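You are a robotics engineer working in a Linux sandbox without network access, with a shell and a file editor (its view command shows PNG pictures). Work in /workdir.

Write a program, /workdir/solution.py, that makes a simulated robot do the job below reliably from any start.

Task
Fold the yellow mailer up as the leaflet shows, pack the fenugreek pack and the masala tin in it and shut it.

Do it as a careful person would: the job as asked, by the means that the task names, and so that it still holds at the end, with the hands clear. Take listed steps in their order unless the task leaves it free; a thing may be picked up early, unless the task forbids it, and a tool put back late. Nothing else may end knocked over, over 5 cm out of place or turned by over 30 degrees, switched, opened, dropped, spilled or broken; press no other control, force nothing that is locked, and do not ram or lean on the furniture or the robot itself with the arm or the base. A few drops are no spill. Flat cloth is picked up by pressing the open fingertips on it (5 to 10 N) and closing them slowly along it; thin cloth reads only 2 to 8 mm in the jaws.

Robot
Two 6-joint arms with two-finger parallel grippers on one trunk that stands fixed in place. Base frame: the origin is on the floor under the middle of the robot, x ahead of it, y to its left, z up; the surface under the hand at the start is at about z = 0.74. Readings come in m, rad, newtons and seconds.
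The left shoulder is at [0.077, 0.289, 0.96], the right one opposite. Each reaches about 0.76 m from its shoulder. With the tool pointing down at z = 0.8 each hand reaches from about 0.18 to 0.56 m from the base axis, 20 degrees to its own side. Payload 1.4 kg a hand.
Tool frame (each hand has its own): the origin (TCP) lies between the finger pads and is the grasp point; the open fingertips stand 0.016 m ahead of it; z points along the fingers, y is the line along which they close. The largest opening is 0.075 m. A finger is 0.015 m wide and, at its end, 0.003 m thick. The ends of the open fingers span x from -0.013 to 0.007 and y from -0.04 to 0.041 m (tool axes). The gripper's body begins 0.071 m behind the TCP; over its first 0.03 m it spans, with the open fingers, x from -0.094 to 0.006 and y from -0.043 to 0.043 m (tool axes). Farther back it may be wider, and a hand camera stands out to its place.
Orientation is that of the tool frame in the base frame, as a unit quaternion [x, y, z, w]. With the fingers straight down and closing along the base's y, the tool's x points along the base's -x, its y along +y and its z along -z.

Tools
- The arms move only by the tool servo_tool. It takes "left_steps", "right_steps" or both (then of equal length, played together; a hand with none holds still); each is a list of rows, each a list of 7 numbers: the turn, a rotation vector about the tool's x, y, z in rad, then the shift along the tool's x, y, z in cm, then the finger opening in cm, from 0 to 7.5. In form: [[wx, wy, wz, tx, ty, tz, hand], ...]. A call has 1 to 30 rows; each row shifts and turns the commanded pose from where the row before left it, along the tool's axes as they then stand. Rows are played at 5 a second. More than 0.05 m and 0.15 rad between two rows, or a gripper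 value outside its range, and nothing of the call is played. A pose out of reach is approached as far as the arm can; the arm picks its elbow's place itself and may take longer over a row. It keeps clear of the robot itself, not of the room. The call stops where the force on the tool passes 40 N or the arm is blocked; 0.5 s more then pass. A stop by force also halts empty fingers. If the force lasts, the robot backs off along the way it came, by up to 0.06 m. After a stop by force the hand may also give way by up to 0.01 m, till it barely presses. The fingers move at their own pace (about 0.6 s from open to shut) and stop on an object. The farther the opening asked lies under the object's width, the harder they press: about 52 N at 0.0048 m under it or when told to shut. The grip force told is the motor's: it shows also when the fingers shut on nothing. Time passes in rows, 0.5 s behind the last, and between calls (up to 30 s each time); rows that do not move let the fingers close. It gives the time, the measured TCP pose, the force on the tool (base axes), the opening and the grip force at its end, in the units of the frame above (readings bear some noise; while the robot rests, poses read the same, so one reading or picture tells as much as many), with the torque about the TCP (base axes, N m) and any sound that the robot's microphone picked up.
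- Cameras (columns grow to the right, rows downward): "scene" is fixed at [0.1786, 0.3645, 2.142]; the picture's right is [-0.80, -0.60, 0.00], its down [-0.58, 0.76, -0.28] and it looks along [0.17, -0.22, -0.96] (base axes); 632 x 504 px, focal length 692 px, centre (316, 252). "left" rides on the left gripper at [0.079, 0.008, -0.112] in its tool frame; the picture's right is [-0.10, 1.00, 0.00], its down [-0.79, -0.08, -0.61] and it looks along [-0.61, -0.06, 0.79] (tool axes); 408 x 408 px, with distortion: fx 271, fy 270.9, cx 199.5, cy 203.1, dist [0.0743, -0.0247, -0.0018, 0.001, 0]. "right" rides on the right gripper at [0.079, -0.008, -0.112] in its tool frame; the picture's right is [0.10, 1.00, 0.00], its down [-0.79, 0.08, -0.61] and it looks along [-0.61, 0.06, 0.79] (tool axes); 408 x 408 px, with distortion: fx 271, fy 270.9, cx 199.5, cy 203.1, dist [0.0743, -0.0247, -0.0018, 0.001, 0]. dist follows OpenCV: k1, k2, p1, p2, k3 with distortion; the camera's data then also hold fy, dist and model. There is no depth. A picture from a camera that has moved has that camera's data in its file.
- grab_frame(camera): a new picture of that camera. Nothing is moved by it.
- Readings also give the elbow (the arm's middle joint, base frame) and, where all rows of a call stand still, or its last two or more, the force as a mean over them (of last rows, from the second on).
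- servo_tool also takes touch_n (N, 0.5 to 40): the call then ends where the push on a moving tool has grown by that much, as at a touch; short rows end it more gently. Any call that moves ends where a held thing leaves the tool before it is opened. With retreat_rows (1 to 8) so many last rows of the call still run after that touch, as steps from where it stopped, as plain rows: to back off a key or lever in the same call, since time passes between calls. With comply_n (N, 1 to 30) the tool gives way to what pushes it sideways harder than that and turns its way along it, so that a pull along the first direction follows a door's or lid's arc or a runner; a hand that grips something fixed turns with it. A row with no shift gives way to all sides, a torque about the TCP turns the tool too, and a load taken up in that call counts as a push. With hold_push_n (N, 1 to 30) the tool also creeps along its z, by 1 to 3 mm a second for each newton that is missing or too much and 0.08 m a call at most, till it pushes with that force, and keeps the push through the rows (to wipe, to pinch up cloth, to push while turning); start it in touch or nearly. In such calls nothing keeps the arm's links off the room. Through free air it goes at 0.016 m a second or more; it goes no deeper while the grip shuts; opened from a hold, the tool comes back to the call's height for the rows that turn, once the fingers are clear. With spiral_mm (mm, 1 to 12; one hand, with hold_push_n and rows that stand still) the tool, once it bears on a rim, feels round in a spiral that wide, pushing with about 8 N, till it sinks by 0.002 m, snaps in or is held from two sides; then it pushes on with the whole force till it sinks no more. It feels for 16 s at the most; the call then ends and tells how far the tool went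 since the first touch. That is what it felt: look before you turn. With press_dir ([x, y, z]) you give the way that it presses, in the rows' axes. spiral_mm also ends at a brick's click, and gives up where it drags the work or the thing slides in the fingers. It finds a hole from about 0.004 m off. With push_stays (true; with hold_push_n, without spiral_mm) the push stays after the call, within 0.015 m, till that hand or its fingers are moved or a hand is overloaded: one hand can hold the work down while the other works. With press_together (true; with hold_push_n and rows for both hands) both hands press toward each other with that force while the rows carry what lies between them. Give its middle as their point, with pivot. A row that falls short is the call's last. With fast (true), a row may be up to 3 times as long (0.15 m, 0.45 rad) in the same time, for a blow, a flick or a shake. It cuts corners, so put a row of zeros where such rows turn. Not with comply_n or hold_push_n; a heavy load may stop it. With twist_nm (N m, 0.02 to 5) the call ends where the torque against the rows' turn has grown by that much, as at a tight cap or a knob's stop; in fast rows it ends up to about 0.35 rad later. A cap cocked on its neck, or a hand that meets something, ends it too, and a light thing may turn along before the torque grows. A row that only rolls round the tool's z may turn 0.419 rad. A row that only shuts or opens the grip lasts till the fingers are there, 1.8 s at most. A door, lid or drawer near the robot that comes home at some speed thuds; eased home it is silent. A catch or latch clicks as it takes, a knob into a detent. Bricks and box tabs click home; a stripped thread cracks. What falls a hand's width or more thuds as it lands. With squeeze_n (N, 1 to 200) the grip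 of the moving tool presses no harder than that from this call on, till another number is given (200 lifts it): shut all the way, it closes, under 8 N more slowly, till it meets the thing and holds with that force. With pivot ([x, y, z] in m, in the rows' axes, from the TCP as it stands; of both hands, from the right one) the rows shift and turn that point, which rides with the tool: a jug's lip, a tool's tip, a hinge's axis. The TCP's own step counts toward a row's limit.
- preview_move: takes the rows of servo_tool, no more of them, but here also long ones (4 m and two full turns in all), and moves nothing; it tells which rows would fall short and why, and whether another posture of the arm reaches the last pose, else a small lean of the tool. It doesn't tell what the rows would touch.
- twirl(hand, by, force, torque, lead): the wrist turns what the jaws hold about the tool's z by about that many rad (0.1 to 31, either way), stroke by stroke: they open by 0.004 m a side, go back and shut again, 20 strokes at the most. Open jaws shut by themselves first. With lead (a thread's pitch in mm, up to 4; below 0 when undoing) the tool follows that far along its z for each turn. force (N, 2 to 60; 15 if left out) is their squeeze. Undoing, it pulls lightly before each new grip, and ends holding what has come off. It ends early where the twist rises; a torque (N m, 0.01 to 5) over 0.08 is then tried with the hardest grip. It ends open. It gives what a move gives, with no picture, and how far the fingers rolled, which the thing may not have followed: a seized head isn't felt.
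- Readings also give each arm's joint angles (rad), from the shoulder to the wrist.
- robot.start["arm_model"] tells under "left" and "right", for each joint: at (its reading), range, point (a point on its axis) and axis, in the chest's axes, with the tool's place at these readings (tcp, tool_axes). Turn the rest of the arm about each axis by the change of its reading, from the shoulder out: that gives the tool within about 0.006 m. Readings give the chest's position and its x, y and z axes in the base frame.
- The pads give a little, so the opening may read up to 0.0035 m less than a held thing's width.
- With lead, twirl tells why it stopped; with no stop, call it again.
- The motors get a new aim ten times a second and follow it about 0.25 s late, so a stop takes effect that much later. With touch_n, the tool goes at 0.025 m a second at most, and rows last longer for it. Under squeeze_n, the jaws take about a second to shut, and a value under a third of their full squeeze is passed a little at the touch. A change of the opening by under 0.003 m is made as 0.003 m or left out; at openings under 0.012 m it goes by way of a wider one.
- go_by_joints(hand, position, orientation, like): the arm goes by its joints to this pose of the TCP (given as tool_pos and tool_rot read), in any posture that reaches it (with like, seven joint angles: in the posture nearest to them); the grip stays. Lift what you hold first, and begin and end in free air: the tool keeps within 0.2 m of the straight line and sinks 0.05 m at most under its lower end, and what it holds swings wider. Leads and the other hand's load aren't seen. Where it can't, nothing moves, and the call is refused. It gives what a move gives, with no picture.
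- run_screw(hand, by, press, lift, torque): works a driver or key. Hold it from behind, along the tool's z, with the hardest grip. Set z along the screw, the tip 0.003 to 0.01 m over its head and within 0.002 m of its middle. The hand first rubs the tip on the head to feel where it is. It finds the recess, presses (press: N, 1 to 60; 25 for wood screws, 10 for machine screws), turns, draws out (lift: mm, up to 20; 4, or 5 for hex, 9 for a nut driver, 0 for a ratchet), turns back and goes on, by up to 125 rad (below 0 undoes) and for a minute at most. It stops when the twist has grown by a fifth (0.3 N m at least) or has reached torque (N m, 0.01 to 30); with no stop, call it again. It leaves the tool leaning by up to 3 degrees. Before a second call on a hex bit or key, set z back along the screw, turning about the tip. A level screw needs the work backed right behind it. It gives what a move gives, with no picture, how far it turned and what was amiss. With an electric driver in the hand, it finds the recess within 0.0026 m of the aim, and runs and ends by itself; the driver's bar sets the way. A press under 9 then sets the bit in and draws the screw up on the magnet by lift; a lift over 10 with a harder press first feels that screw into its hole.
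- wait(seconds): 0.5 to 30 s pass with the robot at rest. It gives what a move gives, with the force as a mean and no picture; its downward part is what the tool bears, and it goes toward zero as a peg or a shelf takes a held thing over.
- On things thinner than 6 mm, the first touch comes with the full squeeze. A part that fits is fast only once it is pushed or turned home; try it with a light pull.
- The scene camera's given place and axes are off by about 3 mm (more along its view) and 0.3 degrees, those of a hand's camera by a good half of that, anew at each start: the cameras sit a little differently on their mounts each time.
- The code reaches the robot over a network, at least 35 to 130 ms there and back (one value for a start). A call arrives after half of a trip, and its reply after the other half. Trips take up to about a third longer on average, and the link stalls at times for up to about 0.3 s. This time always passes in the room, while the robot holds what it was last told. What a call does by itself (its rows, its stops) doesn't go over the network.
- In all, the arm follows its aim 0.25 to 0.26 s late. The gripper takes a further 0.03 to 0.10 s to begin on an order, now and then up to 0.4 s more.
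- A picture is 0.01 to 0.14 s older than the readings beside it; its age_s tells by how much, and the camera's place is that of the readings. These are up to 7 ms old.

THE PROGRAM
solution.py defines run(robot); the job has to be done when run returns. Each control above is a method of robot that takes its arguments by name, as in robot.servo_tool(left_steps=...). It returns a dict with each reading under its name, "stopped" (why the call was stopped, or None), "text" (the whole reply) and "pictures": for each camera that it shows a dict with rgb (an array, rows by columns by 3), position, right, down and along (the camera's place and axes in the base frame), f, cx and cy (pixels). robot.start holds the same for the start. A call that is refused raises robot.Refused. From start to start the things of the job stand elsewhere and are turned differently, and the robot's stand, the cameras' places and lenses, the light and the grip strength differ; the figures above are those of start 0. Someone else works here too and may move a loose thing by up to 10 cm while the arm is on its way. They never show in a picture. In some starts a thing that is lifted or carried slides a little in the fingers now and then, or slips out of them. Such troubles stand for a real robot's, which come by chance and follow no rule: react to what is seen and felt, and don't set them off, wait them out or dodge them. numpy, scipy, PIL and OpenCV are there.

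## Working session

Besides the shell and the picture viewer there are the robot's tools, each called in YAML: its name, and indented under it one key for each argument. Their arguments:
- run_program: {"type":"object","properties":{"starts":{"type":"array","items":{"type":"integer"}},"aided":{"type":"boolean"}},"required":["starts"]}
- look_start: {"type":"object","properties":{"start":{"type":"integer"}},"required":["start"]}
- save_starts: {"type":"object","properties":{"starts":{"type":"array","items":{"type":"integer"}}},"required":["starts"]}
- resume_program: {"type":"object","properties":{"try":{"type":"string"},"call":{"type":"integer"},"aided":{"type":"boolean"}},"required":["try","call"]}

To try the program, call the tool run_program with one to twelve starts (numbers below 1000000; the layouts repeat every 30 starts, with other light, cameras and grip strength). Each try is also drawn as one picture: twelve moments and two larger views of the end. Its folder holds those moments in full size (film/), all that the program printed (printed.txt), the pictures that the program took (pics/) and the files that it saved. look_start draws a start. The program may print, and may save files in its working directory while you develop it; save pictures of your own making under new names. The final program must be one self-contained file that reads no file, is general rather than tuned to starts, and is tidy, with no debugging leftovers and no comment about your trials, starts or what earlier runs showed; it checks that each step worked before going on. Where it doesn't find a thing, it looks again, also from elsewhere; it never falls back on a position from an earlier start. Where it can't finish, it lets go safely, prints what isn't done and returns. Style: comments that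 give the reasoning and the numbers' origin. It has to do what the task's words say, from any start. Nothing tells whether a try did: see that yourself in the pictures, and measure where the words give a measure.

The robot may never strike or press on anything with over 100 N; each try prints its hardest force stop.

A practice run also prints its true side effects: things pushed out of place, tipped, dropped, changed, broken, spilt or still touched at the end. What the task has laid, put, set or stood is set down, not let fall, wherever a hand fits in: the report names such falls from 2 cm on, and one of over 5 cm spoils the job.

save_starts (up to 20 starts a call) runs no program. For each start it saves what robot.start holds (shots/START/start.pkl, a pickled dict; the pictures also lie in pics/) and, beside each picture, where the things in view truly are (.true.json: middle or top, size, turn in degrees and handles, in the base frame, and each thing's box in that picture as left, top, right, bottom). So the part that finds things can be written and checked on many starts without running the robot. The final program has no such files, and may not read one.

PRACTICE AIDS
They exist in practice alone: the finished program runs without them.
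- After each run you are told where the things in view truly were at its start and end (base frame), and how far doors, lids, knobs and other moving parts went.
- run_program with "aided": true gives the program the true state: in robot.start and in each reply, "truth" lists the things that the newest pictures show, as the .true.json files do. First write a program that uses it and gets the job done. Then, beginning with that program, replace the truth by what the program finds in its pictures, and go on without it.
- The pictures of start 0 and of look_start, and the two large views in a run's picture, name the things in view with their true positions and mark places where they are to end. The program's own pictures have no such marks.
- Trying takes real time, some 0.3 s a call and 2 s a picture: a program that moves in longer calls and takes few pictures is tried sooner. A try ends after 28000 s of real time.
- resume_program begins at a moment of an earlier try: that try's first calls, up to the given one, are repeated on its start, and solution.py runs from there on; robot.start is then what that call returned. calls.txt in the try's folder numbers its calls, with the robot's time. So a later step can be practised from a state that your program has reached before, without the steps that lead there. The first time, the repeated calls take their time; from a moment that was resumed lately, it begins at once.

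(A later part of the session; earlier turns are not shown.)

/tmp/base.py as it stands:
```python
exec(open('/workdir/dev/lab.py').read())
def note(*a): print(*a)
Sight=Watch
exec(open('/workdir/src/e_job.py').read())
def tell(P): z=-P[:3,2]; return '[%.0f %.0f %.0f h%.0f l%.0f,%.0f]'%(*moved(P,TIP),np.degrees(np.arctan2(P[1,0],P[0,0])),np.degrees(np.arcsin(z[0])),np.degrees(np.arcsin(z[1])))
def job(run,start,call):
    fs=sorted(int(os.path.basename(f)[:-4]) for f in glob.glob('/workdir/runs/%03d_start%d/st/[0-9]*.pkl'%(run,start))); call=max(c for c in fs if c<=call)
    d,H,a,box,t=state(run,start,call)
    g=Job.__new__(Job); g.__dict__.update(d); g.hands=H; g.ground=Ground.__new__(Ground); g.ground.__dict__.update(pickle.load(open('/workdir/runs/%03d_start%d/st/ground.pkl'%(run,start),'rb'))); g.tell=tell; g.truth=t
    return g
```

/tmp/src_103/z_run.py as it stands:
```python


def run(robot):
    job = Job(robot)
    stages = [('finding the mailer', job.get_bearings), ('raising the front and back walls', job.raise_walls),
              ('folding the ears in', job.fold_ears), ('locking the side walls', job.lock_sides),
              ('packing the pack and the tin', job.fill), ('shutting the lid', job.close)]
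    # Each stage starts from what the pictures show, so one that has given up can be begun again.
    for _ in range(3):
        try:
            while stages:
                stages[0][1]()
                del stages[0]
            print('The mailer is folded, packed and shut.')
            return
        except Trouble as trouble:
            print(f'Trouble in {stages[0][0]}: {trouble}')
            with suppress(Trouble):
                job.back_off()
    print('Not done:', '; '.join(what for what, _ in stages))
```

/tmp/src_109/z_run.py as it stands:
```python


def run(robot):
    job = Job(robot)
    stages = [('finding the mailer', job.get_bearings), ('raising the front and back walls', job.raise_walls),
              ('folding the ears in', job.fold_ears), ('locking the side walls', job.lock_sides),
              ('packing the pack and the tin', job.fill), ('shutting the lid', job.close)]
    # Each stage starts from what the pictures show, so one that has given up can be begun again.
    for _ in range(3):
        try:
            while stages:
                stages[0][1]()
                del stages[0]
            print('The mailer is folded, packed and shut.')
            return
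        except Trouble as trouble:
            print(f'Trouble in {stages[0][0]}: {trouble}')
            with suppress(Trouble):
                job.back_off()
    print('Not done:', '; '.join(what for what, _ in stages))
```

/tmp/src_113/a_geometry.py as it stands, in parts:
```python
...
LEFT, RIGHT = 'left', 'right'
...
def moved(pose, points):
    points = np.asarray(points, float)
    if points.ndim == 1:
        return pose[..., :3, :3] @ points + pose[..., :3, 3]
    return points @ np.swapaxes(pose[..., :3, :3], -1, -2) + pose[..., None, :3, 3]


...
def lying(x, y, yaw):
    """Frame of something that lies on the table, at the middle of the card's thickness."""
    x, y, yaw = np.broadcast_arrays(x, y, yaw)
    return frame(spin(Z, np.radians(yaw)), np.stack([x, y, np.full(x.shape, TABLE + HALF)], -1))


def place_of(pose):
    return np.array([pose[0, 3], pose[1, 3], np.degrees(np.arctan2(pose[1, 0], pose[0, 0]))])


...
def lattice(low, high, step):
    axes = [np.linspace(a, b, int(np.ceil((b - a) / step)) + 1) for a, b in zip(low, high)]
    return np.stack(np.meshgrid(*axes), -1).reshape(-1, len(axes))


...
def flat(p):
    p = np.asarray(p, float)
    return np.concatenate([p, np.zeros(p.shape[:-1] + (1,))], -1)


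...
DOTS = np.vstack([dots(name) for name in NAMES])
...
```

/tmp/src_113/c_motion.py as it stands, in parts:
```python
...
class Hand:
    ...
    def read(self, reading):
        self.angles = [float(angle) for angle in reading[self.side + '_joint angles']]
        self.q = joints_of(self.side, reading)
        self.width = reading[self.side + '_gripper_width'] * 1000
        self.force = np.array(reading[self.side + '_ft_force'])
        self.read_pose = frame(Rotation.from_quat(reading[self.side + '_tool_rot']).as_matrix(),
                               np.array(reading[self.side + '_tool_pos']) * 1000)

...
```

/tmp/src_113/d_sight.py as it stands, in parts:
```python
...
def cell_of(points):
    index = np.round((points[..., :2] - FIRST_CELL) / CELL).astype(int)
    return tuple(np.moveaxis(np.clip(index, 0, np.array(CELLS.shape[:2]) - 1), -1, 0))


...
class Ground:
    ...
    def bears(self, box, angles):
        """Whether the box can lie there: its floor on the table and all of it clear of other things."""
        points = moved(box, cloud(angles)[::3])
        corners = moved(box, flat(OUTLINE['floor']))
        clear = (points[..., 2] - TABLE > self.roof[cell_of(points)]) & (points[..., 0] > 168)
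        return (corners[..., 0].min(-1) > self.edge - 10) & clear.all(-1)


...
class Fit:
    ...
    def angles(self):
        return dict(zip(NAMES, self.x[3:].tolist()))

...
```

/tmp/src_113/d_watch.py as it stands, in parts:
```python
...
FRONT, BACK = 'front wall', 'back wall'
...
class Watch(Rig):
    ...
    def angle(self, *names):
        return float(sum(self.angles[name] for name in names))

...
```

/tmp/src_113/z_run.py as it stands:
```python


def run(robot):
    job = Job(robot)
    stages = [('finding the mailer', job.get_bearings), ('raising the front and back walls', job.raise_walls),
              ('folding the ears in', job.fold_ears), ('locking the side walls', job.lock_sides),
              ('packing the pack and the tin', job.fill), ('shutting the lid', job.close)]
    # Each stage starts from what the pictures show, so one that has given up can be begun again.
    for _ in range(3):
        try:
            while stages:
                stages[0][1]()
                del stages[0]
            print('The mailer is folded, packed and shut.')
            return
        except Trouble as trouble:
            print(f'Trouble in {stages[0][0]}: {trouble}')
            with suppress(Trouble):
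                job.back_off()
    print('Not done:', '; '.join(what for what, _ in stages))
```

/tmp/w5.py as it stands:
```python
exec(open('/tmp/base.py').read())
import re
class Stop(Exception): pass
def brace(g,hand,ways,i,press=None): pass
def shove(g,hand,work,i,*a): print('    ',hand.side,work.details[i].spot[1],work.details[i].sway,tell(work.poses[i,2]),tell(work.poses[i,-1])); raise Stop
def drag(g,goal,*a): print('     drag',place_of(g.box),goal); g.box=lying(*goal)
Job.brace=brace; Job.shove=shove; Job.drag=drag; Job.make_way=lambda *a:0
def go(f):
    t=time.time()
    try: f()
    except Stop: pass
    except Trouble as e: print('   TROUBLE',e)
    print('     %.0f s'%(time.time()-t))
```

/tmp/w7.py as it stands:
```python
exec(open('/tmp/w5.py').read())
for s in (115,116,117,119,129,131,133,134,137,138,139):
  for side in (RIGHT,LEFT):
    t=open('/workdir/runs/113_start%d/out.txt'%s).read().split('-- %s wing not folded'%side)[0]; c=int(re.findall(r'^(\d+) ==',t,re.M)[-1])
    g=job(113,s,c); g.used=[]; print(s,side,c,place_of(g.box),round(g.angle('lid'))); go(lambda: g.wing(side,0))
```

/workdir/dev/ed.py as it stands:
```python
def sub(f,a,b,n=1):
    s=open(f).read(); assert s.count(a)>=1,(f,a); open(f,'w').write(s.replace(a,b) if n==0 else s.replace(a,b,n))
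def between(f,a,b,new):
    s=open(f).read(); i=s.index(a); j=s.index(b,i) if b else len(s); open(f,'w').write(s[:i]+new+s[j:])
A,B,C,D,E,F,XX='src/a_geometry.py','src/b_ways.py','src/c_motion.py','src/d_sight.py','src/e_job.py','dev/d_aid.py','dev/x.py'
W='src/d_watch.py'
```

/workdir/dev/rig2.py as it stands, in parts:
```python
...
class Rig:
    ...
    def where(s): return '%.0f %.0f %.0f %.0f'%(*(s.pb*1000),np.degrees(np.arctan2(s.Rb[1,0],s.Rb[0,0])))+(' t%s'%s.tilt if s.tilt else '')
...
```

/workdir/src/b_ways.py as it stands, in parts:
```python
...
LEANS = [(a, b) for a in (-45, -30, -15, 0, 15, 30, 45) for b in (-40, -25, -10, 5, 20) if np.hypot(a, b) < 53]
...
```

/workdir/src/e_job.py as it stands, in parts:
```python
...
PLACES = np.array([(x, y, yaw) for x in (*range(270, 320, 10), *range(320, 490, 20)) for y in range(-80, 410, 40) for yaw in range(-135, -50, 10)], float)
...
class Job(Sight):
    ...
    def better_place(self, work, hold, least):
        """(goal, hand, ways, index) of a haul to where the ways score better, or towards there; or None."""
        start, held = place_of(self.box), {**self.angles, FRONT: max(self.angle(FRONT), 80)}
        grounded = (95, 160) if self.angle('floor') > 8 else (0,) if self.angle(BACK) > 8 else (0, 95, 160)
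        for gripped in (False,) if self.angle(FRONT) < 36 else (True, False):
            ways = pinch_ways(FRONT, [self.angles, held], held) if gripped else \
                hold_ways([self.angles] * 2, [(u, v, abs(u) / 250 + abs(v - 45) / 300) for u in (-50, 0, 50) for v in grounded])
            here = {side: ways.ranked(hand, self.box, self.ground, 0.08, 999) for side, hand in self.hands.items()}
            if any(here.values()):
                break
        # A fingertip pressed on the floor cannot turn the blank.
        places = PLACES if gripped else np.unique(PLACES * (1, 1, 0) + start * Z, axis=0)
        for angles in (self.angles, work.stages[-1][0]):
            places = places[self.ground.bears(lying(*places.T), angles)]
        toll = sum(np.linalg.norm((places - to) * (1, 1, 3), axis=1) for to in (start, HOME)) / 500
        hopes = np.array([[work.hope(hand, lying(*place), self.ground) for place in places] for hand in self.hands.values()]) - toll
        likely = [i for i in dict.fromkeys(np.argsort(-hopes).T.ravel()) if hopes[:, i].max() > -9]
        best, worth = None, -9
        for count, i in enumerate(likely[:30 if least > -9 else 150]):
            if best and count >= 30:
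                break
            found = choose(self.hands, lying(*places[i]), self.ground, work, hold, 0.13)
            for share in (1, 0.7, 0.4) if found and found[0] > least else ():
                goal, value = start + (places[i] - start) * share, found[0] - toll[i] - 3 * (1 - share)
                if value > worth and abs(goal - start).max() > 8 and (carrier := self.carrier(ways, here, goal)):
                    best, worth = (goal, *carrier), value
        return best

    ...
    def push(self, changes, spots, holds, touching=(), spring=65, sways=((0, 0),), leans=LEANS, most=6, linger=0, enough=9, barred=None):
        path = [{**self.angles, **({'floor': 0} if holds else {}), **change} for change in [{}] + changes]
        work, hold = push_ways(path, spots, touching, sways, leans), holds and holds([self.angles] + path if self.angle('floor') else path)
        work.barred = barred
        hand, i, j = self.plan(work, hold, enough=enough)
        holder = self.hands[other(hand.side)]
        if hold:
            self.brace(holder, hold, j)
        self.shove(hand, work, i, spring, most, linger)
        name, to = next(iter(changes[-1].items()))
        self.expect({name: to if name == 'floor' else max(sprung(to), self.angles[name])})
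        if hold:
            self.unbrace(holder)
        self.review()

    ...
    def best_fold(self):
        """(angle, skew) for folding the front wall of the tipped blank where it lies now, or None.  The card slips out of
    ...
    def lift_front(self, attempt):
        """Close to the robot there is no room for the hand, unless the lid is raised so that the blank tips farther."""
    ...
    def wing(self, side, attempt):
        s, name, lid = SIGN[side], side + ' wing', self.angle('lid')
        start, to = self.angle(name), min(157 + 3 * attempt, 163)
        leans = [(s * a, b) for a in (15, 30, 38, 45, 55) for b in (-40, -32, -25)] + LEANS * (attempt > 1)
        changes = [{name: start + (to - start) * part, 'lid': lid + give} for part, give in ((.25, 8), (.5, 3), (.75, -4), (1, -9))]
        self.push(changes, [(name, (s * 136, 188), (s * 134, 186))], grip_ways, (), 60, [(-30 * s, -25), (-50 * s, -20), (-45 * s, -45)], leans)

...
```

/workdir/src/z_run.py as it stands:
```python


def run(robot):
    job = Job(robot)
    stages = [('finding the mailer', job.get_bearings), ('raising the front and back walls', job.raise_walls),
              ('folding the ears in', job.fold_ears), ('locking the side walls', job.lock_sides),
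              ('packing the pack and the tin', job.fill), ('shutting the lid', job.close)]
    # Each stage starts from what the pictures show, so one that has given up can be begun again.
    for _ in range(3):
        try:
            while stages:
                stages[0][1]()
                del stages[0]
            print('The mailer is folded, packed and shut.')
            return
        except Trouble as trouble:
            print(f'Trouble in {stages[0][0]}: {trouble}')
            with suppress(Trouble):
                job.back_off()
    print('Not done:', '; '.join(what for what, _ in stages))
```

```bash
cd /workdir; cat > /tmp/e2.py <<'E'
exec(open('dev/ed.py').read())
sub(E,"        work.barred = barred\n","        work.barred = barred and (lambda _, box: barred(work.poses, box))\n")
sub(E,"        leans = [(s * a, b) for a in (15, 30, 38, 45, 55) for b in (-40, -32, -25)] + LEANS * (attempt > 1)\n","        leans = LEANS + [(s * a, b) for a in (38, 55) for b in (-32, -25)]\n")
sub(E,"(-45 * s, -45)], leans)","(-45 * s, -45)], leans,\n                  barred=lambda poses, _: (poses[:, 2, 1, ::2].max(-1) < 0.3) & (attempt < 2))")
E
python3 /tmp/e2.py
cat > /tmp/w6.py <<'E'
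exec(open('/tmp/w5.py').read())
g=job(113,122,69); g.used=[]
start=place_of(g.box); places=np.unique(PLACES*(1,1,0)+start*Z,axis=0)
a=g.ground.bears(lying(*places.T),g.angles); b=g.ground.bears(lying(*places.T),{**g.angles,'floor':43})
print(start,places[a][:,:2].tolist(),places[b][:,:2].tolist())
im=np.dstack([np.where(g.ground.roof<0,255,np.where(g.ground.roof<100,150,40))]*3).astype(np.uint8)
for dx,dy,c in ((0,0,(0,0,255)),(25,0,(0,200,0))):
    i,j=cell_of(moved(lying(*(start+(dx,dy,0))),DOTS)); im[i,j]=c
cv2.imwrite('/workdir/v/a.png',cv2.resize(im[::-1,::-1],None,fx=3,fy=3,interpolation=0))
E
(timeout 500 python3 /tmp/w6.py > /tmp/o6 2>&1 &  timeout 300 python3 /tmp/w7.py > /tmp/o7 2>&1; wait); cat /tmp/o6; grep -v ' s$' /tmp/o7 | grep -v '^     [lr]' | cut -c1-130
```

```text
[ 310.6  240.  -116. ] [[340.0, 240.0], [360.0, 240.0], [360.0, 280.0], [380.0, 240.0], [380.0, 280.0]] [[300.0, 240.0], [300.0, 280.0], [310.0, 240.0], [310.0, 280.0], [320.0, 240.0], [320.0, 280.0], [340.0, 280.0]]
115 right 517 [ 371.5  162.  -106.5] -3
     drag [ 371.5  162.  -106.5] [ 340.  200. -125.]
plan 0.98 right room 11 [-57 -64 80 h1 l15,-3] [136 92 125 h104 l42,20]
115 left 591 [371.6 157.1 -82.4] 2
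plan 0.61 left room 14 [90 -64 76 h3 l45,-2] [-135 85 128 h-126 l-48,-25]
116 right 607 [ 394.8  198.3 -105.7] 1
plan 0.52 right room 11 [-51 -63 80 h-1 l-15,-3] [136 89 127 h-111 l48,-25]
116 left 650 [ 403.8  200.1 -134.8] 1
     drag [ 403.8  200.1 -134.8] [340. 160. -95.]
plan 1.34 left room 14 [59 -63 76 h3 l45,-2] [-136 88 127 h42 l-44,-10]
117 right 535 [ 342.6  122.4 -114.2] 1
     drag [ 342.6  122.4 -114.2] [ 380.  200. -135.]
plan 0.83 right room 11 [-57 -63 80 h1 l15,-3] [133 93 127 h104 l42,20]
117 left 608 [376.7 160.5 -85.3] -3
plan 1.31 left room 13 [74 -63 76 h3 l45,-2] [-135 88 126 h42 l-44,-10]
119 right 674 [ 301.5   42.8 -115.1] 3
     drag [ 301.5   42.8 -115.1] [360. 120. -95.]
plan 0.89 right room 10 [-74 -62 76 h177 l-45,-2] [136 86 128 h-111 l48,-25]
119 left 747 [391.5  84.  -73.8] -1
     drag [391.5  84.  -73.8] [360. 120. -95.]
plan 1.21 left room 13 [74 -63 76 h3 l45,-2] [-135 89 127 h42 l-44,-10]
129 right 556 [ 290.3   82.6 -115.2] 6
     drag [ 290.3   82.6 -115.2] [340. 120. -95.]
plan 0.87 right room 10 [-74 -64 76 h177 l-45,-2] [136 87 129 h-128 l40,-25]
129 left 602 [391.2 121.3 -94.1] 1
plan 1.01 left room 13 [74 -63 76 h3 l45,-2] [-135 89 127 h42 l-44,-10]
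131 right 574 [ 392.2  160.4 -105.9] -2
plan 0.44 right room 12 [-51 -64 80 h-1 l-15,-3] [137 93 125 h-111 l48,-25]
131 left 647 [415.4 159.8 -94.9] 3
plan 0.58 left room 14 [90 -63 76 h3 l45,-2] [-135 86 129 h-126 l-48,-25]
133 right 672 [ 343.   122.  -114.8] -2
     drag [ 343.   122.  -114.8] [ 380.  200. -135.]
plan 0.91 right room 12 [-57 -64 80 h1 l15,-3] [136 90 126 h104 l42,20]
133 left 702 [ 339.3  125.2 -115.1] -1
     drag [ 339.3  125.2 -115.1] [ 380.  160. -105.]
plan 1.23 left room 14 [74 -65 76 h3 l45,-2] [-135 93 125 h35 l-29,-10]
134 right 629 [ 399.1  206.7 -107. ] -1
plan 0.53 right room 11 [-51 -64 80 h-1 l-15,-3] [137 91 126 h-111 l48,-25]
134 left 674 [ 396.9  205.8 -134. ] -3
     drag [ 396.9  205.8 -134. ] [360. 200. -95.]
plan 1.09 left room 14 [59 -64 76 h3 l45,-2] [-135 91 125 h42 l-44,-10]
137 right 535 [ 399.1  199.6 -107.6] -2
plan 0.40 right room 12 [-51 -63 80 h-1 l-15,-3] [137 93 125 h-111 l48,-25]
137 left 580 [402.3 166.2 -93.7] -4
plan 1.06 left room 14 [59 -65 76 h3 l45,-2] [-135 94 125 h42 l-44,-10]
138 right 633 [ 375.9  164.3 -125.2] 1
     drag [ 375.9  164.3 -125.2] [ 380.  200. -135.]
plan 0.85 right room 11 [-57 -63 80 h1 l15,-3] [133 92 127 h104 l42,20]
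138 left 677 [ 380.9  158.5 -135. ] -1
     drag [ 380.9  158.5 -135. ] [380. 160. -95.]
plan 1.29 left room 13 [74 -64 76 h3 l45,-2] [-136 90 126 h42 l-44,-10]
139 right 543 [ 361.3  118.2 -115.1] 1
plan -0.00 right room 10 [-40 -64 79 h-2 l-30,-3] [136 93 126 h-128 l40,-25]
139 left 616 [375.7 122.4 -93.4] 10
plan 0.40 left room 14 [90 -63 76 h3 l45,-2] [-135 82 130 h-126 l-48,-25]
```

View /workdir/v/a.png

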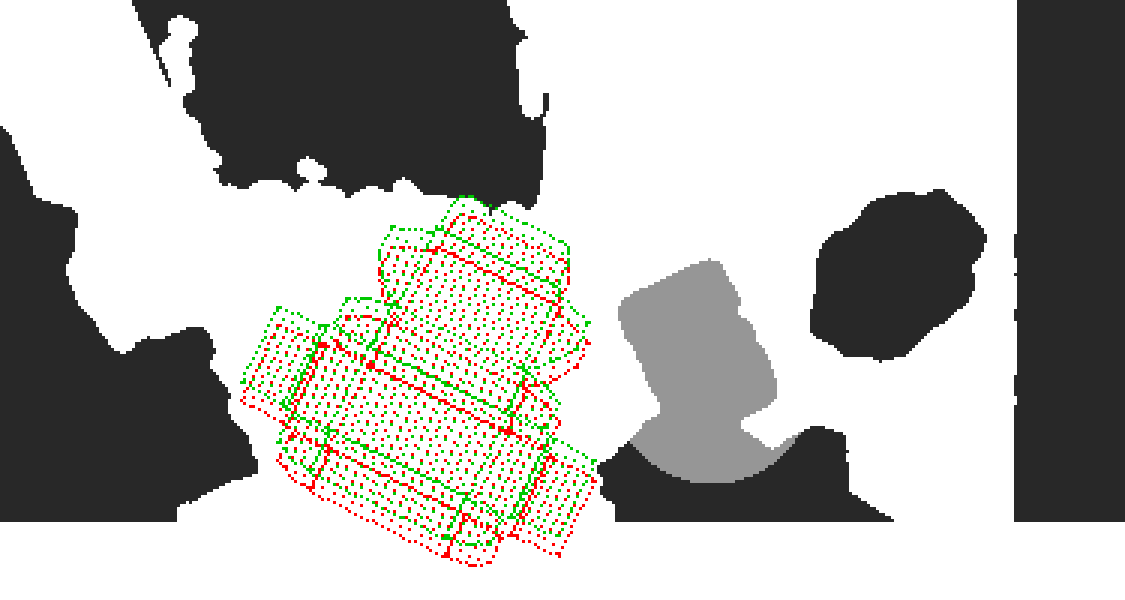

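```bash
cd /workdir; cat > /tmp/e3.py <<'E'
exec(open('dev/ed.py').read())
sub(E,"places = PLACES if gripped else np.unique(PLACES * (1, 1, 0) + start * Z, axis=0)","places = PLACES if gripped else np.r_[np.unique(PLACES * (1, 1, 0) + start * Z, axis=0), start + flat(lattice((8, -32), (40, 32), 8))]")
sub(D,"(points[..., 0] > 168)","(points[..., 0] > 163)")
E
python3 /tmp/e3.py
cat > /tmp/w6.py <<'E'
exec(open('/tmp/w5.py').read())
g=job(113,122,69); g.used=[]; go(lambda: g.lift_front(2))
g.angles['floor']=g.angle(BACK); print(g.best_fold())
for a in (1,2):
    g=job(113,139,647); g.used=[];  go(lambda: g.wing(LEFT,a))
E
timeout 500 python3 /tmp/w6.py | cut -c1-200; cat src/d_sight.py | sed -n 1,170p
```

```text
     drag [ 310.6  240.  -116. ] [ 334.6  248.  -116. ]
plan 1.99 left room 27 None [0 83 46 h180 l-0,-10]
     left (0, 108) (0, 0) [0 94 34 h180 l-0,-10] [0 108 2 h180 l-0,-10]
     2 s
(120, 24)
     drag [372.  119.8 -93.3] [ 360.  160. -105.]
plan 0.24 left room 13 [13 -61 76 h3 l45,-2] [-140 36 123 h54 l-48,-25]
     left (-136, 188) (30, -25) [-131 24 120 h54 l-48,-25] [-54 36 123 h5 l-30,-37]
     18 s
     drag [372.  119.8 -93.3] [ 380.  120. -115.]
plan 0.64 left room 12 [-3 -61 76 h3 l45,-2] [-141 37 123 h57 l-44,-32]
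     left (-136, 188) (30, -25) [-131 25 120 h57 l-44,-32] [-53 38 123 h2 l-30,-43]
     18 s
# ---------------------------------------------------------------- pictures
def project(picture, local):
    """Pixels of points given in the camera's axes."""
    x, y = np.moveaxis(local[..., :2] / np.maximum(local[..., 2:], 1e-3), -1, 0)
    if picture.get('dist') is not None:
        k1, k2, p1, p2, k3 = picture['dist']
        r2 = np.minimum(x * x + y * y, 1.6)
        gain = 1 + k1 * r2 + k2 * r2 ** 2 + k3 * r2 ** 3
        x, y = x * gain + 2 * p1 * x * y + p2 * (r2 + 2 * x * x), y * gain + p1 * (r2 + 2 * y * y) + 2 * p2 * x * y
    return np.stack([picture['f'] * x + picture['cx'], picture.get('fy', picture['f']) * y + picture['cy']], -1)


def sample(image, pixels):
    pixels = np.asarray(pixels, np.float32).reshape(-1, pixels.shape[-2], 2)
    return cv2.remap(image, pixels, None, cv2.INTER_LINEAR)


def disc(radius):
    return cv2.getStructuringElement(cv2.MORPH_ELLIPSE, (2 * radius + 1,) * 2)


def camera_pose(picture):
    axes = Rotation.from_matrix(np.array([picture[key] for key in ('right', 'down', 'along')]).T).as_matrix()
    return frame(axes, np.array(picture['position']) * 1000)


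def hand_parts(opening):
    """Convex pieces of the hand, each as its corners."""
    sections = finger_points(opening).reshape(2, len(FINGER), 4, 3)
    return [finger[i:i + 2].reshape(-1, 3) for finger in sections for i in range(len(FINGER) - 1)] \
        + list(CORNERS.reshape(len(BLOCKS), 8, 3))


def balanced(colour):
    """A picture rid of its colour cast, taking what is light and pale in it, mostly the table, for grey."""
    pale = colour[(colour.min(-1) > 70) & (colour.max(-1) < 250) & (colour[..., 2] > 0.68 * colour[..., :2].max(-1))]
    return colour / np.median(pale / pale.mean(1, keepdims=True), axis=0) if len(pale) > 1500 else colour


class View:
    """A picture with its camera's pose; seen is 1 where neither arm is in the way."""

    def __init__(self, picture, hands, rider=None):
        self.picture, self.pose, self.rider = picture, camera_pose(picture), rider
        if rider:
            self.pose = rider.pose() @ shift(rider.seat) @ inverse(rider.read_pose) @ self.pose
        self.colour = balanced(cv2.GaussianBlur(picture['rgb'].astype(np.float32), (0, 0), 0.6))
        red, green, blue = np.moveaxis(self.colour, -1, 0)
        self.yellow = np.clip((np.minimum(red, green * 1.25) - blue) / (np.maximum(red, green) * 0.75 + 50), 0, 1)
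        hidden = np.zeros(red.shape, np.uint8)
        for hand in hands:
            parts = [moved(hand.pose(), part) for part in [hand.load] + hand_parts(hand.width)]
            if hand is rider:
                parts = parts[:-len(BLOCKS) + 1]
                hidden[300:] = 1
            else:
                joints = hand.placed(hand.q)[1]
                ball = unit(lattice(-np.ones(3), np.ones(3), 0.7)) * 55
                parts += [np.vstack([a + ball, b + ball]) for a, b in zip(joints, joints[1:])]
            for part in parts:
                local = moved(inverse(self.pose), part)
                local = local[local[:, 2] > 15]
                if len(local):
                    cv2.fillConvexPoly(hidden, cv2.convexHull(project(picture, local).round().astype(np.int32)), 1)
        self.seen = 1 - cv2.dilate(hidden, disc(7 if rider else 4)).astype(np.float32)
        self.card = ((self.yellow - 0.31) * 8).clip(-1, 1) * self.seen
        self.layers = np.dstack([self.yellow, np.log(red + green + 30), self.seen])
        self.pivot = (rider.pose() if rider else self.pose)[:3, 3]
        self.doubt = rider.spread() if rider else np.eye(6) / 1e6

    def pixels(self, points):
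        return project(self.picture, moved(inverse(self.pose), points))


def fingertip(view, near):
    """Pixel of the dark point that juts up into a light patch of the picture, or None."""
    (x, y), zoom = near.round().astype(int), 4
    patch = cv2.resize(view.picture['rgb'][y - 16:y + 24, x - 16:x + 16, :2].mean(-1).astype(np.float32), None,
                       fx=zoom, fy=zoom, interpolation=cv2.INTER_CUBIC)
    dark, light = np.percentile(patch, 3), np.median(patch[:20])
    mask = cv2.morphologyEx((patch < (dark + light) / 2).astype(np.uint8), cv2.MORPH_OPEN, np.ones((7, 7), np.uint8))
    labels = cv2.connectedComponents(mask)[1]
    rows, columns = np.nonzero(labels == np.bincount(labels[-1], minlength=2)[1:].argmax() + 1)
    if light - dark < 50 or not len(rows) or rows.min() < 2:
        return None
    return np.array([x - 16.5 + (columns[rows < rows.min() + 4 * zoom].mean() + 0.5) / zoom, y - 16.5 + rows.min() / zoom])


def seat_of(view):
    """How far a hand's camera sits from its given place (tool axes), by where it sees the open fingertips; or None."""
    hand = view.rider
    mount = inverse(hand.read_pose) @ camera_pose(view.picture)
    tips = np.array([(6.5, s * (hand.width / 2 + 1.5), 15.3) for s in (-1, 1)])

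    def pixels(seat):
        return project(view.picture, moved(inverse(mount), tips - seat))

    found = [fingertip(view, near) for near in pixels(np.zeros(3))]
    if any(one is None for one in found):
        return None
    fit = least_squares(lambda seat: (pixels(seat) - found).ravel(), np.zeros(3))
    return fit.x if abs(fit.fun).max() < 1.2 and abs(fit.x).max() < 7 else None


# ---------------------------------------------------------------- the table
CELL, FIRST_CELL = 4, np.array([100, -700])
CELLS = np.stack(np.meshgrid(np.arange(100, 900, CELL), np.arange(-700, 800, CELL), indexing='ij'), -1)


def from_above(view, image, height=0):
    return sample(image, view.pixels(flat(CELLS) + (TABLE + height) * Z))


def cell_of(points):
    index = np.round((points[..., :2] - FIRST_CELL) / CELL).astype(int)
    return tuple(np.moveaxis(np.clip(index, 0, np.array(CELLS.shape[:2]) - 1), -1, 0))


def footprint(outlines, place, shape=CELLS.shape[:2], first=FIRST_CELL):
    mask = np.zeros(shape, np.uint8)
    for outline in outlines:
        corners = (moved(lying(*place), flat(outline))[:, 1::-1] - first[::-1]) / CELL
        cv2.fillConvexPoly(mask, np.round(corners * 16).astype(np.int32), 1, shift=4)
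    return mask


def best_match(image, outlines, holes, yaws):
    """(score, place) of the shape that is most like 1 in an image from above, with -1 in its holes and around it."""
    half, best = int(np.linalg.norm(np.vstack(outlines), axis=1).max() / CELL) + 5, (-1, None)
    image = np.pad(image, half)
    for yaw in yaws:
        whole, hole = (footprint(shapes, (0, 0, yaw), (2 * half + 1,) * 2, np.full(2, -half * CELL)).astype(np.float32)
                       for shapes in (outlines, holes))
        inner = whole - hole
        around = cv2.dilate(whole, disc(3)) - inner
        pattern = (inner / inner.sum() - around / around.sum()) / 2
        _, score, _, (j, i) = cv2.minMaxLoc(cv2.matchTemplate(image, pattern, cv2.TM_CCORR))
        best = max(best, (score, (*CELLS[i, j], yaw)))
    return best[0], np.array(best[1], float)


def find_blank(view):
    return best_match(from_above(view, view.card), list(OUTLINE.values()), [], range(-180, 180, 4))


def rectangle(length, width):
    return np.array([(-1, -1), (1, -1), (1, 1), (-1, 1)]) * (length, width) / 2


PACK, TIN = 'fenugreek pack', 'masala tin'
# Length, width and height; the white label's length and width; weights of log red, green and blue that pick out the colour.
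ITEMS = {PACK: ((110, 54, 18), (92, 37), [(-1, 1, 0), (0, 2, -2)]), TIN: ((85, 52, 18), (68, 34), [(1, -2, 1), (1, 0, -1)])}
BOARD = 9
SURE = 0.25


def hue(view, name):
    """1 where a picture has an item's colour, -1 where it has not."""
    shade = np.log(view.colour + 10)
    light = (view.colour.min(-1) > 70) & (view.yellow < 0.2)
    grey = np.median(shade[light], axis=0) if light.any() else 0
    return (((shade - grey) @ np.float32(ITEMS[name][2]).T).min(-1) * 6 - 1).clip(-1, 1)


def find_item(view, name, foot=BOARD):
    size, label, _ = ITEMS[name]
    image = from_above(view, hue(view, name) * view.seen, foot + size[2])
    return best_match(image, [rectangle(*size[:2])], [rectangle(*label)], range(-90, 90, 6))
```

```bash
cd /workdir; sed -n 211,412p src/d_sight.py; cat src/d_watch.py
```

```text
# ---------------------------------------------------------------- fitting the box to pictures
SLOTS = [anticlockwise([(s * 94, t * 18), (s * 100, t * 18), (s * 100, t * 45), (s * 94, t * 45)])[::-1]
         for s in (1, -1) for t in (1, -1)]


def lineage(name):
    return [name] + lineage(PANELS[name][0]) if name else []


def edge_table():
    """Points on the panels' outlines, their outward normals, their panels and the panel joined there (-1: cut edge)."""
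    rows = []
    for name, outline in [*OUTLINE.items(), *(('floor', slot) for slot in SLOTS)]:
        for point, normal in zip(*rim(outline, 5)):
            u, v = abs(point[0]), point[1]
            # The thumb notch and the locking tabs are not in the outlines.
            if (u < 12 and v < -120) or (u > 234 and 16 < abs(v) < 47):
                continue
            joined = [INDEX[to] for to in NAMES if to != name and outside(to, point + normal) < 0]
            rows.append((point, normal, INDEX[name], (joined + [-1])[0] if outline is OUTLINE[name] else -1))
    return [np.array(column) for column in zip(*rows)]


EDGE_POINT, EDGE_NORMAL, EDGE_PANEL, EDGE_JOINED = edge_table()
RIDES_ON = np.array([[to in lineage(name) for to in NAMES] for name in NAMES])
CREASE_POINT, _, CREASE_AXIS = map(np.array, zip(*[crease(name) for name in NAMES]))


PANEL_CORNERS = np.array([flat(OUTLINE[name][np.minimum(range(8), len(OUTLINE[name]) - 1)]) for name in NAMES])


def first_hit(panels, eye, rays):
    """For each ray, the panel that it meets first (-1: none) and how far away."""
    far = np.full((len(NAMES) + 1, len(rays)), 1e6, np.float32)
    for i, name in enumerate(NAMES):
        start, way = moved(inverse(panels[i]), eye), rays @ panels[i, :3, :3]
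        run = (HALF * np.sign(start[2]) - start[2]) / (way[:, 2] + 1e-9)
        far[i + 1] = np.where((run > 0) & (outside(name, start + way * run[:, None]) < 0), run, 2e6)
    return far.argmin(0) - 1, far.min(0)


class Fit:
    """The box's place, its creases' angles and the errors of the cameras' poses, fitted to the card's edges.
    x holds them in this order, the errors as a turn (degrees) about each view's pivot and a shift (mm)."""

    def __init__(self, views, place, angles):
        self.views = views
        self.prior = np.r_[place, [angles.get(name, 0) for name in NAMES], np.zeros(6 * len(views))]
        self.x = self.prior.copy()

    def error(self, k):
        return slice(3 + len(NAMES) + 6 * k, 9 + len(NAMES) + 6 * k)

    def angles(self):
        return dict(zip(NAMES, self.x[3:].tolist()))

    def panels(self):
        return lying(*self.x[:3]) @ folded(self.angles())

    def camera(self, k):
        view, error = self.views[k], self.x[self.error(k)]
        return shift(view.pivot + error[3:]) @ frame(from_rotvec(np.radians(error[:3]))) @ shift(-view.pivot) @ view.pose

    def edges(self, k, panels):
        """The edges that a view should show: their panels, their points on the face turned to the camera, the way
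        out across them, and whether more card lies beyond."""
        view, camera = self.views[k], self.camera(k)
        eye, normals = camera[:3, 3], panels[:, :3, 2]
        face = np.sign(((eye - panels[:, :3, 3]) * normals).sum(1))
        spots = EDGE_POINT + np.outer(face[EDGE_PANEL], HALF * Z)
        rays = unit(carried(panels, EDGE_PANEL, spots) - eye)
        local = rays @ camera[:3, :3]
        some = np.flatnonzero((local[:, 2] > 0.55) & (abs((rays * normals[EDGE_PANEL]).sum(1)) > 0.05)
                              & (sample(view.seen, project(view.picture, local)[None])[0] > 0.9))
        rays, own, joined = rays[some], EDGE_PANEL[some], EDGE_JOINED[some]
        outward = (panels[own, :3, :3] @ EDGE_NORMAL[some, :, None])[..., 0]
        across = unit(np.cross(np.cross(normals[own], outward), rays))
        across *= np.sign((across * outward).sum(1, keepdims=True))
        steps = np.array([-0.6, 1.2, 3])[:, None, None] / view.picture['f']
        inner, near, beyond = first_hit(panels, eye, (rays + across * steps).reshape(-1, 3))[0].reshape(3, -1)
        # Between panels that lie nearly parallel there is no step in the shading.
        alike = (beyond >= 0) & (abs((normals[own] * normals[beyond]).sum(1)) > cos(22))
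        good = (inner == own) & ((near == beyond) | (near < 0)) & ~alike & ~((joined == beyond) & (joined > own))
        return own[good], spots[some][good], across[good], beyond[good] >= 0

    def measure(self, k, panels, edges, reach):
        """Where the picture has these edges (pixels outward), how clear they are there (0 to 1), and how many pixels
        a millimetre in each direction makes."""
        view, back, (own, spots, across, inside) = self.views[k], inverse(self.camera(k)), edges
        points = carried(panels, own, spots)
        pixels, *nudged = project(view.picture, moved(back, points + np.vstack([np.zeros(3), np.eye(3)])[:, None]))
        rates = np.stack([one - pixels for one in nudged], 1)
        normal = unit((rates * across[..., None]).sum(1))
        steps = np.arange(-reach - 1.5, reach + 1.6, 0.5)
        yellow, shade, seen = np.moveaxis(sample(view.layers, pixels[:, None] + normal[:, None] * steps[:, None]), -1, 0)
        step = np.where(inside[:, None], abs(shade[:, :-4] - shade[:, 4:]) / 0.12 * (np.maximum(yellow[:, :-4], yellow[:, 4:]) > 0.3),
                        (yellow[:, :-4] - yellow[:, 4:]) / 0.2 * (yellow[:, 4:] < 0.45))
        step *= (seen[:, :-4] > 0.9) & (seen[:, 4:] > 0.9)
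        before, here, after, steps = step[:, :-2], step[:, 1:-1], step[:, 2:], steps[3:-3]
        peaks = np.where((here >= before) & (here >= after), np.minimum(here, 1.5 + 0.1 * here), 0)
        rows, best = np.arange(len(own)), (peaks * np.exp(-0.5 * (steps / reach) ** 2)).argmax(1)
        a, b, c = before[rows, best], here[rows, best], after[rows, best]
        found = steps[best] + 0.5 * np.clip(0.5 * (a - c) / np.minimum(a - 2 * b + c, -1e-6), -1, 1)
        return found, np.clip(peaks[rows, best] * 1.6 - 0.6, 0, 1), (rates * normal[:, None]).sum(-1), points

    def slopes(self, k, panels, own, rate, points):
        """How many pixels outward each edge point moves for each entry of x."""
        slopes, moment = np.zeros((len(own), len(self.x))), np.cross(points, rate)
        hinges, axes = carried(panels, np.arange(len(NAMES)), CREASE_POINT), (panels[:, :3, :3] @ CREASE_AXIS[..., None])[..., 0]
        slopes[:, :2] = rate[:, :2]
        slopes[:, 2] = np.radians(np.cross(points - lying(*self.x[:3])[:3, 3], rate)[:, 2])
        slopes[:, 3:3 + len(NAMES)] = np.radians(moment @ axes.T - rate @ np.cross(axes, hinges).T) * RIDES_ON[own]
        slopes[:, self.error(k)] = -np.c_[np.radians(np.cross(points - self.views[k].pivot, rate)), rate]
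        return slopes

    def silhouette(self, k, panels):
        view = self.views[k]
        mask = np.zeros(view.card.shape, np.uint8)
        for corners in project(view.picture, moved(inverse(self.camera(k)) @ panels, PANEL_CORNERS)):
            cv2.fillConvexPoly(mask, np.round(corners.clip(-2000, 2000) * 16).astype(np.int32), 1, shift=4)
        return mask

    def slide(self, far, turns):
        """Move the box to where its silhouette covers the most card in the first view; the nearer place wins a tie."""
        view, shape, best = self.views[0], folded(self.angles()), (-np.inf, None)
        middle, *nudged = view.pixels(lying(*self.x[:3])[:3, 3] + np.array([0 * X, X, Y]) + 30 * Z)
        rates = np.array(nudged) - middle
        pad = int(far * np.linalg.norm(rates, axis=1).max())
        card = np.pad(view.card, pad)
        ways = (np.stack(np.meshgrid(*[np.arange(-pad, pad + 1)] * 2), -1)) @ np.linalg.inv(rates)
        for by in turns:
            mask = self.silhouette(0, lying(*self.x[:3] + by * Z) @ shape)
            x, y, w, h = cv2.boundingRect(mask)
            if w and h:
                scores = cv2.matchTemplate(card[y:y + h + 2 * pad, x:x + w + 2 * pad], np.float32(mask[y:y + h, x:x + w]), cv2.TM_CCORR)
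                scores -= 2 * np.linalg.norm(ways, axis=-1) + 4 * abs(by)
                best = max(best, (scores.max(), (*ways.reshape(-1, 2)[scores.argmax()], by)))
        if best[1]:
            self.x[:3] = self.prior[:3] = self.x[:3] + best[1]

    def support(self, k, panels):
        """Edge points that a view shows where they should be, less those that it does not."""
        edges = self.edges(k, panels)
        if not len(edges[0]):
            return 0
        found, clear = self.measure(k, panels, edges, 3)[:2]
        return (2 * clear * np.exp(-0.5 * (found / 2) ** 2) - 0.8).sum()

    def scan(self, options, closely):
        """Take the best of some changes to the creases: by the card that the silhouettes cover, 20 pixels counting as
        much as an edge point, and if closely, among the likely ones by their edges too."""
        states = [self.angles()] + [{**self.angles(), **option} for option in options]
        shapes = [lying(*self.x[:3]) @ folded(state) for state in states]
        scores = np.array([sum(cv2.sumElems(view.card * self.silhouette(k, panels))[0] for k, view in enumerate(self.views))
                           for panels in shapes]) / 20
        scores[0] += 1
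        likely = [i for i in np.argsort(-scores)[:16] if scores[i] > scores.max() - 40]
        if closely:
            scores[likely] += [sum(self.support(k, shapes[i]) for k in range(len(self.views))) for i in likely]
        creases = slice(3, 3 + len(NAMES))
        self.x[creases] = self.prior[creases] = list(states[max(likely, key=lambda i: scores[i])].values())

    def quality(self, k=None):
        """The share of the edge points that the pictures, or one of them, show where the fit has them."""
        met = self.met if k is None else self.met[self.view_of == k]
        return met.sum() / (len(met) + 10)

    def found_error(self, k):
        """The error of a view's pose, and its covariance."""
        return self.x[self.error(k)], np.linalg.inv(self.sureness)[self.error(k), self.error(k)]

    def trust(self, spreads):
        """How far (mm, degrees) the place and the angles may lie from their priors."""
        self.weight = np.linalg.inv(block_diag(np.diag(np.square(spreads) + 1e-6), *(view.doubt for view in self.views)))
        return self

    def refine(self, reaches):
        """Draw the model's edges onto the pictures', searching less far each time."""
        for turn_, reach in enumerate(reaches):
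            panels = self.panels()
            if turn_ % 2 == 0:
                shown = [self.edges(k, panels) for k in range(len(self.views))]
            rows = []
            for k, edges in enumerate(shown):
                if len(edges[0]):
                    found, clear, rate, points = self.measure(k, panels, edges, reach)
                    # The card's outline is known to about half a millimetre, a picture's edge to a third of a pixel.
                    noise = np.hypot(max(0.35, reach / 6), np.linalg.norm(rate, axis=1) * 0.5) * np.where(edges[3], 1.5, 1)
                    rows.append((self.slopes(k, panels, edges[0], rate, points), found, clear, noise, np.full(len(found), k), edges[0]))
            if not rows:
                raise Trouble('the box is out of sight')
            slopes, found, clear, noise, self.view_of, self.panel_of = map(np.concatenate, zip(*rows))
            change = np.zeros(len(self.x))
            for slack in (4, 2, 1.5, 1.5):
                # Neighbouring points share their errors, so that some six of them count as one.
                trust = clear / (1 + ((found - slopes @ change) / noise / slack) ** 2) / noise ** 2 / 6
                self.sureness = slopes.T @ (slopes * trust[:, None]) + self.weight
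                change = np.linalg.solve(self.sureness, slopes.T @ (trust * found) + self.weight @ (self.prior - self.x))
            self.x = self.x + change
            self.miss = found - slopes @ change
            self.met = clear * (abs(self.miss) < 1 + 1.5 * noise)
        return self


# ---------------------------------------------------------------- keeping track of the box
FRONT, BACK = 'front wall', 'back wall'
LONG, LID_PARTS = ('floor', BACK, 'lid'), ('flap', 'left wing', 'right wing')
ROLLED = [(90, 90, 90), (78, 80, 80), (66, 75, 70)] + [(outer, top, inner) for outer in (4, 18, 32, 42, 52, 62) for top, inner in (
    (22, 3), (38, 5), (38, 25), (38, 45), (38, 66), (52, 20), (52, 60))]


class Watch(Rig):
    """Finds the box's place and the angles of its creases.  known: the angles at the last survey; loose: the creases
    that have been worked on since."""

    def __init__(self, robot):
        super().__init__(robot)
        self.known, self.clutter, self.packed = dict(self.angles), 0, set()

    def expect(self, changes):
        self.angles.update(changes)
        self.loose |= set(changes)

    def angle(self, *names):
        return float(sum(self.angles[name] for name in names))

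    def locked(self, side):
        return self.angle(side + ' wall top', side + ' inner wall') > 165 and self.angle(side + ' outer wall') > 84

    def view(self, camera):
        picture, hand = self.robot.grab_frame(camera=camera)['pictures'][camera], self.hands.get(camera)
        view = View(picture, self.hands.values(), hand)
        if not hand:
            view.card *= 1 - self.clutter
        elif hand.width > 60 and (seat := seat_of(view)) is not None:
            hand.seats.append(seat)
            hand.seat = np.median(hand.seats, axis=0)
            view = View(picture, self.hands.values(), hand)
        return view

    def options(self, name, angles, loose):
        """The states to choose from for a crease."""
        now = angles[name]
        if name == 'floor':
            lifted = np.arange(0, 58, 4) if BACK in loose else np.arange(-6, 7, 3) + angles[BACK]
            return [{'floor': tilt, BACK: angle} for angle in lifted for tilt in {0, angle * (8 < angle < 58)}] * bool(min(lifted) < 50)
        if name in LONG:
            wide = np.arange(-10, 101, 4) if name in loose else np.arange(-15, 16, 3) + now
            return [{name: angle} for angle in wide] * bool(angles['floor'] == 0 and (name in loose or angles[BACK] > 8))
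        if name.endswith('outer wall') and (name in loose or 8 < now < 80):
            names = [name.split()[0] + part for part in WALL_PARTS]
            raised = [(angle, *(angles[part] * (part not in loose) for part in names[1:])) for angle in range(0, 80, 7)]
            return [dict(zip(names, state)) for state in raised + ROLLED * (names[1] in loose)]
        if name in LID_PARTS and angles['lid'] > 60:
            return []
        if (name in loose or name in LID_PARTS and now > 20) and not name.endswith(WALL_PARTS):
            return [{name: angle} for angle in range(-7, 99 if name.endswith('wing') else 106, 7)]
        return [{name: now + by} for by in (-14, -7, 7, 14)] * bool(name == FRONT and now > 15)

    def spreads(self, angles, bent):
        """A crease that has never been bent lies flat to within a degree, and a locked wall holds its ears square."""
        fixed = [side + part for side in SIDES for part in (*WALL_PARTS, ' front ear', ' back ear')
                 if angles[side + ' wall top'] > 84 and angles[side + ' outer wall'] > 84]
        return [0.01 if name in fixed or (name == 'floor' and angles[name] == 0)
                else bent if abs(angles[name]) > 3 or (name == 'lid' and angles[BACK] > 50) else 1 for name in NAMES]

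    def locate(self, views, place, angles, loose, far):
        """Silhouettes give the rough place and state, edges set the hands' cameras right, and then all is done again."""
        fit = Fit(views, place, angles)
        fit.slide(far, range(-far // 16 * 4, far // 4 + 1, 4))
        for closely in (False, True):
            for name in NAMES:
                if options := self.options(name, fit.angles(), loose):
                    fit.scan(options, closely and name not in LONG)
            if not closely:
                fit.slide(25, range(-4, 5, 2))
            reaches = (8, 6, 4, 3, 2, 2) if closely else (40, 30) * (not all(hand.sighted for hand in self.hands.values())) + (20, 14, 10, 6, 4, 3)
            fit.trust([6, 6, 2] + self.spreads(fit.angles(), 5 if closely else 3)).refine(reaches)
        return fit

    def survey(self, least=0.5):
        """Look with all three cameras.  A good fit meets 75 to 95 % of its edge points and a wrong one under 40 %; then
        the search is widened, and carried on from the best so far."""
        views, fits = [self.view(camera) for camera in ('scene', *SIDES)], []
        bent = self.loose | {name for name in NAMES if abs(self.known[name]) > 3} | {FRONT, BACK}
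        for angles, loose, far in ((self.angles, self.loose, 128), (self.known, self.loose, 32), (self.angles, self.loose, 16), (self.known, bent, 128),
                                   (None, bent, 32), (self.angles, bent, 256), (None, NAMES, 32)):
            best = max(fits, key=Fit.quality, default=None)
            if best and best.quality() > 0.68:
                break
            with suppress(Trouble):
                start = (best.x[:3], best.angles()) if best and not angles else (place_of(self.box), angles or self.angles)
                fits.append(self.locate(views, *start, loose, far))
        best = max(fits, key=Fit.quality, default=None)
        if best and best.quality() > least:
            self.adopt(best)
            return best

    def adopt(self, fit):
        self.box, self.angles, self.loose = lying(*fit.x[:3]), fit.angles(), set()
        self.angles['floor'] = self.angles[BACK] * (self.angles['floor'] > 4)
        for side in filter(self.locked, SIDES):
            self.angles.update({side + part: 90 for part in (*WALL_PARTS, ' front ear', ' back ear')})
        self.known = dict(self.angles)
        for k, view in enumerate(fit.views):
            if view.rider and fit.quality(k) > 0.45:
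                view.rider.learn(*fit.found_error(k))
            view.pose = fit.camera(k)
            self.take_stock(view)

    def follow(self, view, spreads, *searches):
        """The box as it is thought to be, drawn onto the edges in one picture with wider and wider searches; or None."""
        fits = []
        for reaches in searches:
            with suppress(Trouble):
                fits.append(Fit([view], place_of(self.box), self.angles).trust(spreads + self.spreads(self.angles, 4)).refine(reaches))
                if fits[-1].quality() > 0.75:
                    break
        best = max(fits, key=Fit.quality, default=None)
        if best and best.quality() > 0.47:
            self.box = lying(*best.x[:3])
            return best

    def look(self, hand):
        """A look before a hand goes to work.  The fixed camera tells where the box is now, since holding it may shift it
        by a centimetre and someone may have moved it; then the hand's own camera tells where the hand is."""
        scene, before = self.view('scene'), self.box[:3, 3]
        found = self.follow(scene, [8, 8, 3], (6, 4, 3, 2, 2), (20, 16, 12, 9, 6, 4, 3, 2, 2))
        fit, card = Fit([scene], place_of(self.box), self.angles), scene.card > 0
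        astray = (card > cv2.dilate(fit.silhouette(0, fit.panels()), disc(6))).sum() > 0.1 * card.sum() + 150
        if np.linalg.norm(self.box[:3, 3] - before) > 35 if found else astray:
            raise Trouble('the box has moved')
        fit = self.follow(self.view(hand.side), [1.5, 1.5, 0.7] if found else [3, 3, 1.2],
                         (24, 16, 10, 6, 4, 3, 2, 2), (60, 45, 30, 20, 14, 10, 6, 4, 3, 2))
        if fit:
            hand.learn(*fit.found_error(0))
        return fit

    def spot(self, name, camera, foot):
        """Pose of an item's underside as a camera shows it, or None."""
        score, place = find_item(self.view(camera), name, foot)
        return lying(*place) @ shift((foot - HALF) * Z) if score > SURE else None

    def take_stock(self, view):
        """An item is in the box once 4 square centimetres of its colour have shown between the walls."""
        spots = moved(self.box, flat(lattice((-86, -52), (86, 52), 4)) + 25 * Z)
        eye, panels = view.pose[:3, 3], self.box @ folded(self.angles)
        spots = spots[first_hit(panels, eye, unit(spots - eye))[1] > np.linalg.norm(spots - eye, axis=1)]
        for name in ITEMS if len(spots) and all(map(self.locked, SIDES)) else ():
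            if (sample(hue(view, name) * view.seen, view.pixels(spots)[None]) > 0.3).sum() * 4 ** 2 > 400:
                self.packed.add(name)
```

```bash
cd /workdir; cp -r src /tmp/src_114pre; python3 -c "import black" 2>&1; python3 -c "import yapf" 2>&1; python3 -c "import pyflakes" 2>&1 | tail -1; grep -n "panel_of\|\.miss\b\|def attempt\|def tell\|\.attempt" -r dev/*.py src | cut -c1-170; cat dev/ed.py; cat dv.sh dd.sh; cat dev/z_run.py; awk 'length>120' src/*.py | wc -l
```

```text
Traceback (most recent call last):
  File "<string>", line 1, in <module>
    import black
ModuleNotFoundError: No module named 'black'
Traceback (most recent call last):
  File "<string>", line 1, in <module>
    import yapf
ModuleNotFoundError: No module named 'yapf'
ModuleNotFoundError: No module named 'pyflakes'
dev/d_aid.py:43:    def tell(s,P): z=-P[:3,2]; return '[%.0f %.0f %.0f h%.0f l%.0f,%.0f]'%(*moved(P,TIP),np.degrees(np.arctan2(P[1,0],P[0,0])),np.degrees(np.arcsin(z[0]))
dev/x_main.py:8:def attempt(g,what,act,i):
dev/x_main.py:20:Job.attempt=attempt; Job.verbose=False
src/d_sight.py:402:            slopes, found, clear, noise, self.view_of, self.panel_of = map(np.concatenate, zip(*rows))
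src/d_sight.py:410:            self.miss = found - slopes @ change
src/d_sight.py:411:            self.met = clear * (abs(self.miss) < 1 + 1.5 * noise)
src/e_job.py:514:                self.attempt(what, act, tried[what] - 1)
src/e_job.py:521:    def attempt(self, what, act, count):
def sub(f,a,b,n=1):
    s=open(f).read(); assert s.count(a)>=1,(f,a); open(f,'w').write(s.replace(a,b) if n==0 else s.replace(a,b,n))
def between(f,a,b,new):
    s=open(f).read(); i=s.index(a); j=s.index(b,i) if b else len(s); open(f,'w').write(s[:i]+new+s[j:])
A,B,C,D,E,F,XX='src/a_geometry.py','src/b_ways.py','src/c_motion.py','src/d_sight.py','src/e_job.py','dev/d_aid.py','dev/x.py'
W='src/d_watch.py'
cd /workdir; cat src/a_*.py src/b_*.py src/c_*.py src/d_*.py dev/d_aid.py src/e_*.py dev/z_run.py dev/x.py > solution.py
cd /workdir; cat src/a_*.py src/b_*.py src/c_*.py src/d_*.py dev/d_aid.py src/e_*.py dev/z_run.py dev/x.py > solution.py
export OMP_NUM_THREADS=1 OPENBLAS_NUM_THREADS=1
echo "$@" | tr ' ' '\n' | xargs -P2 -I{} sh -c 'python3 dev/dry.py {} > /tmp/dry_{}.txt 2>&1'
for s in "$@"; do echo "#$s $(python3 dev/brief.py /tmp/dry_$s.txt)"; done
def run(robot):
    g=Job(Spy(robot))
    try: main(g)
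    except Trouble as e: note('TROUBLE',e); g.keep()
    except Exception: note('CRASH',__import__('traceback').format_exc())
    finally: pickle.dump((robot.start,LOG),open('log.pkl','wb'))
94
```

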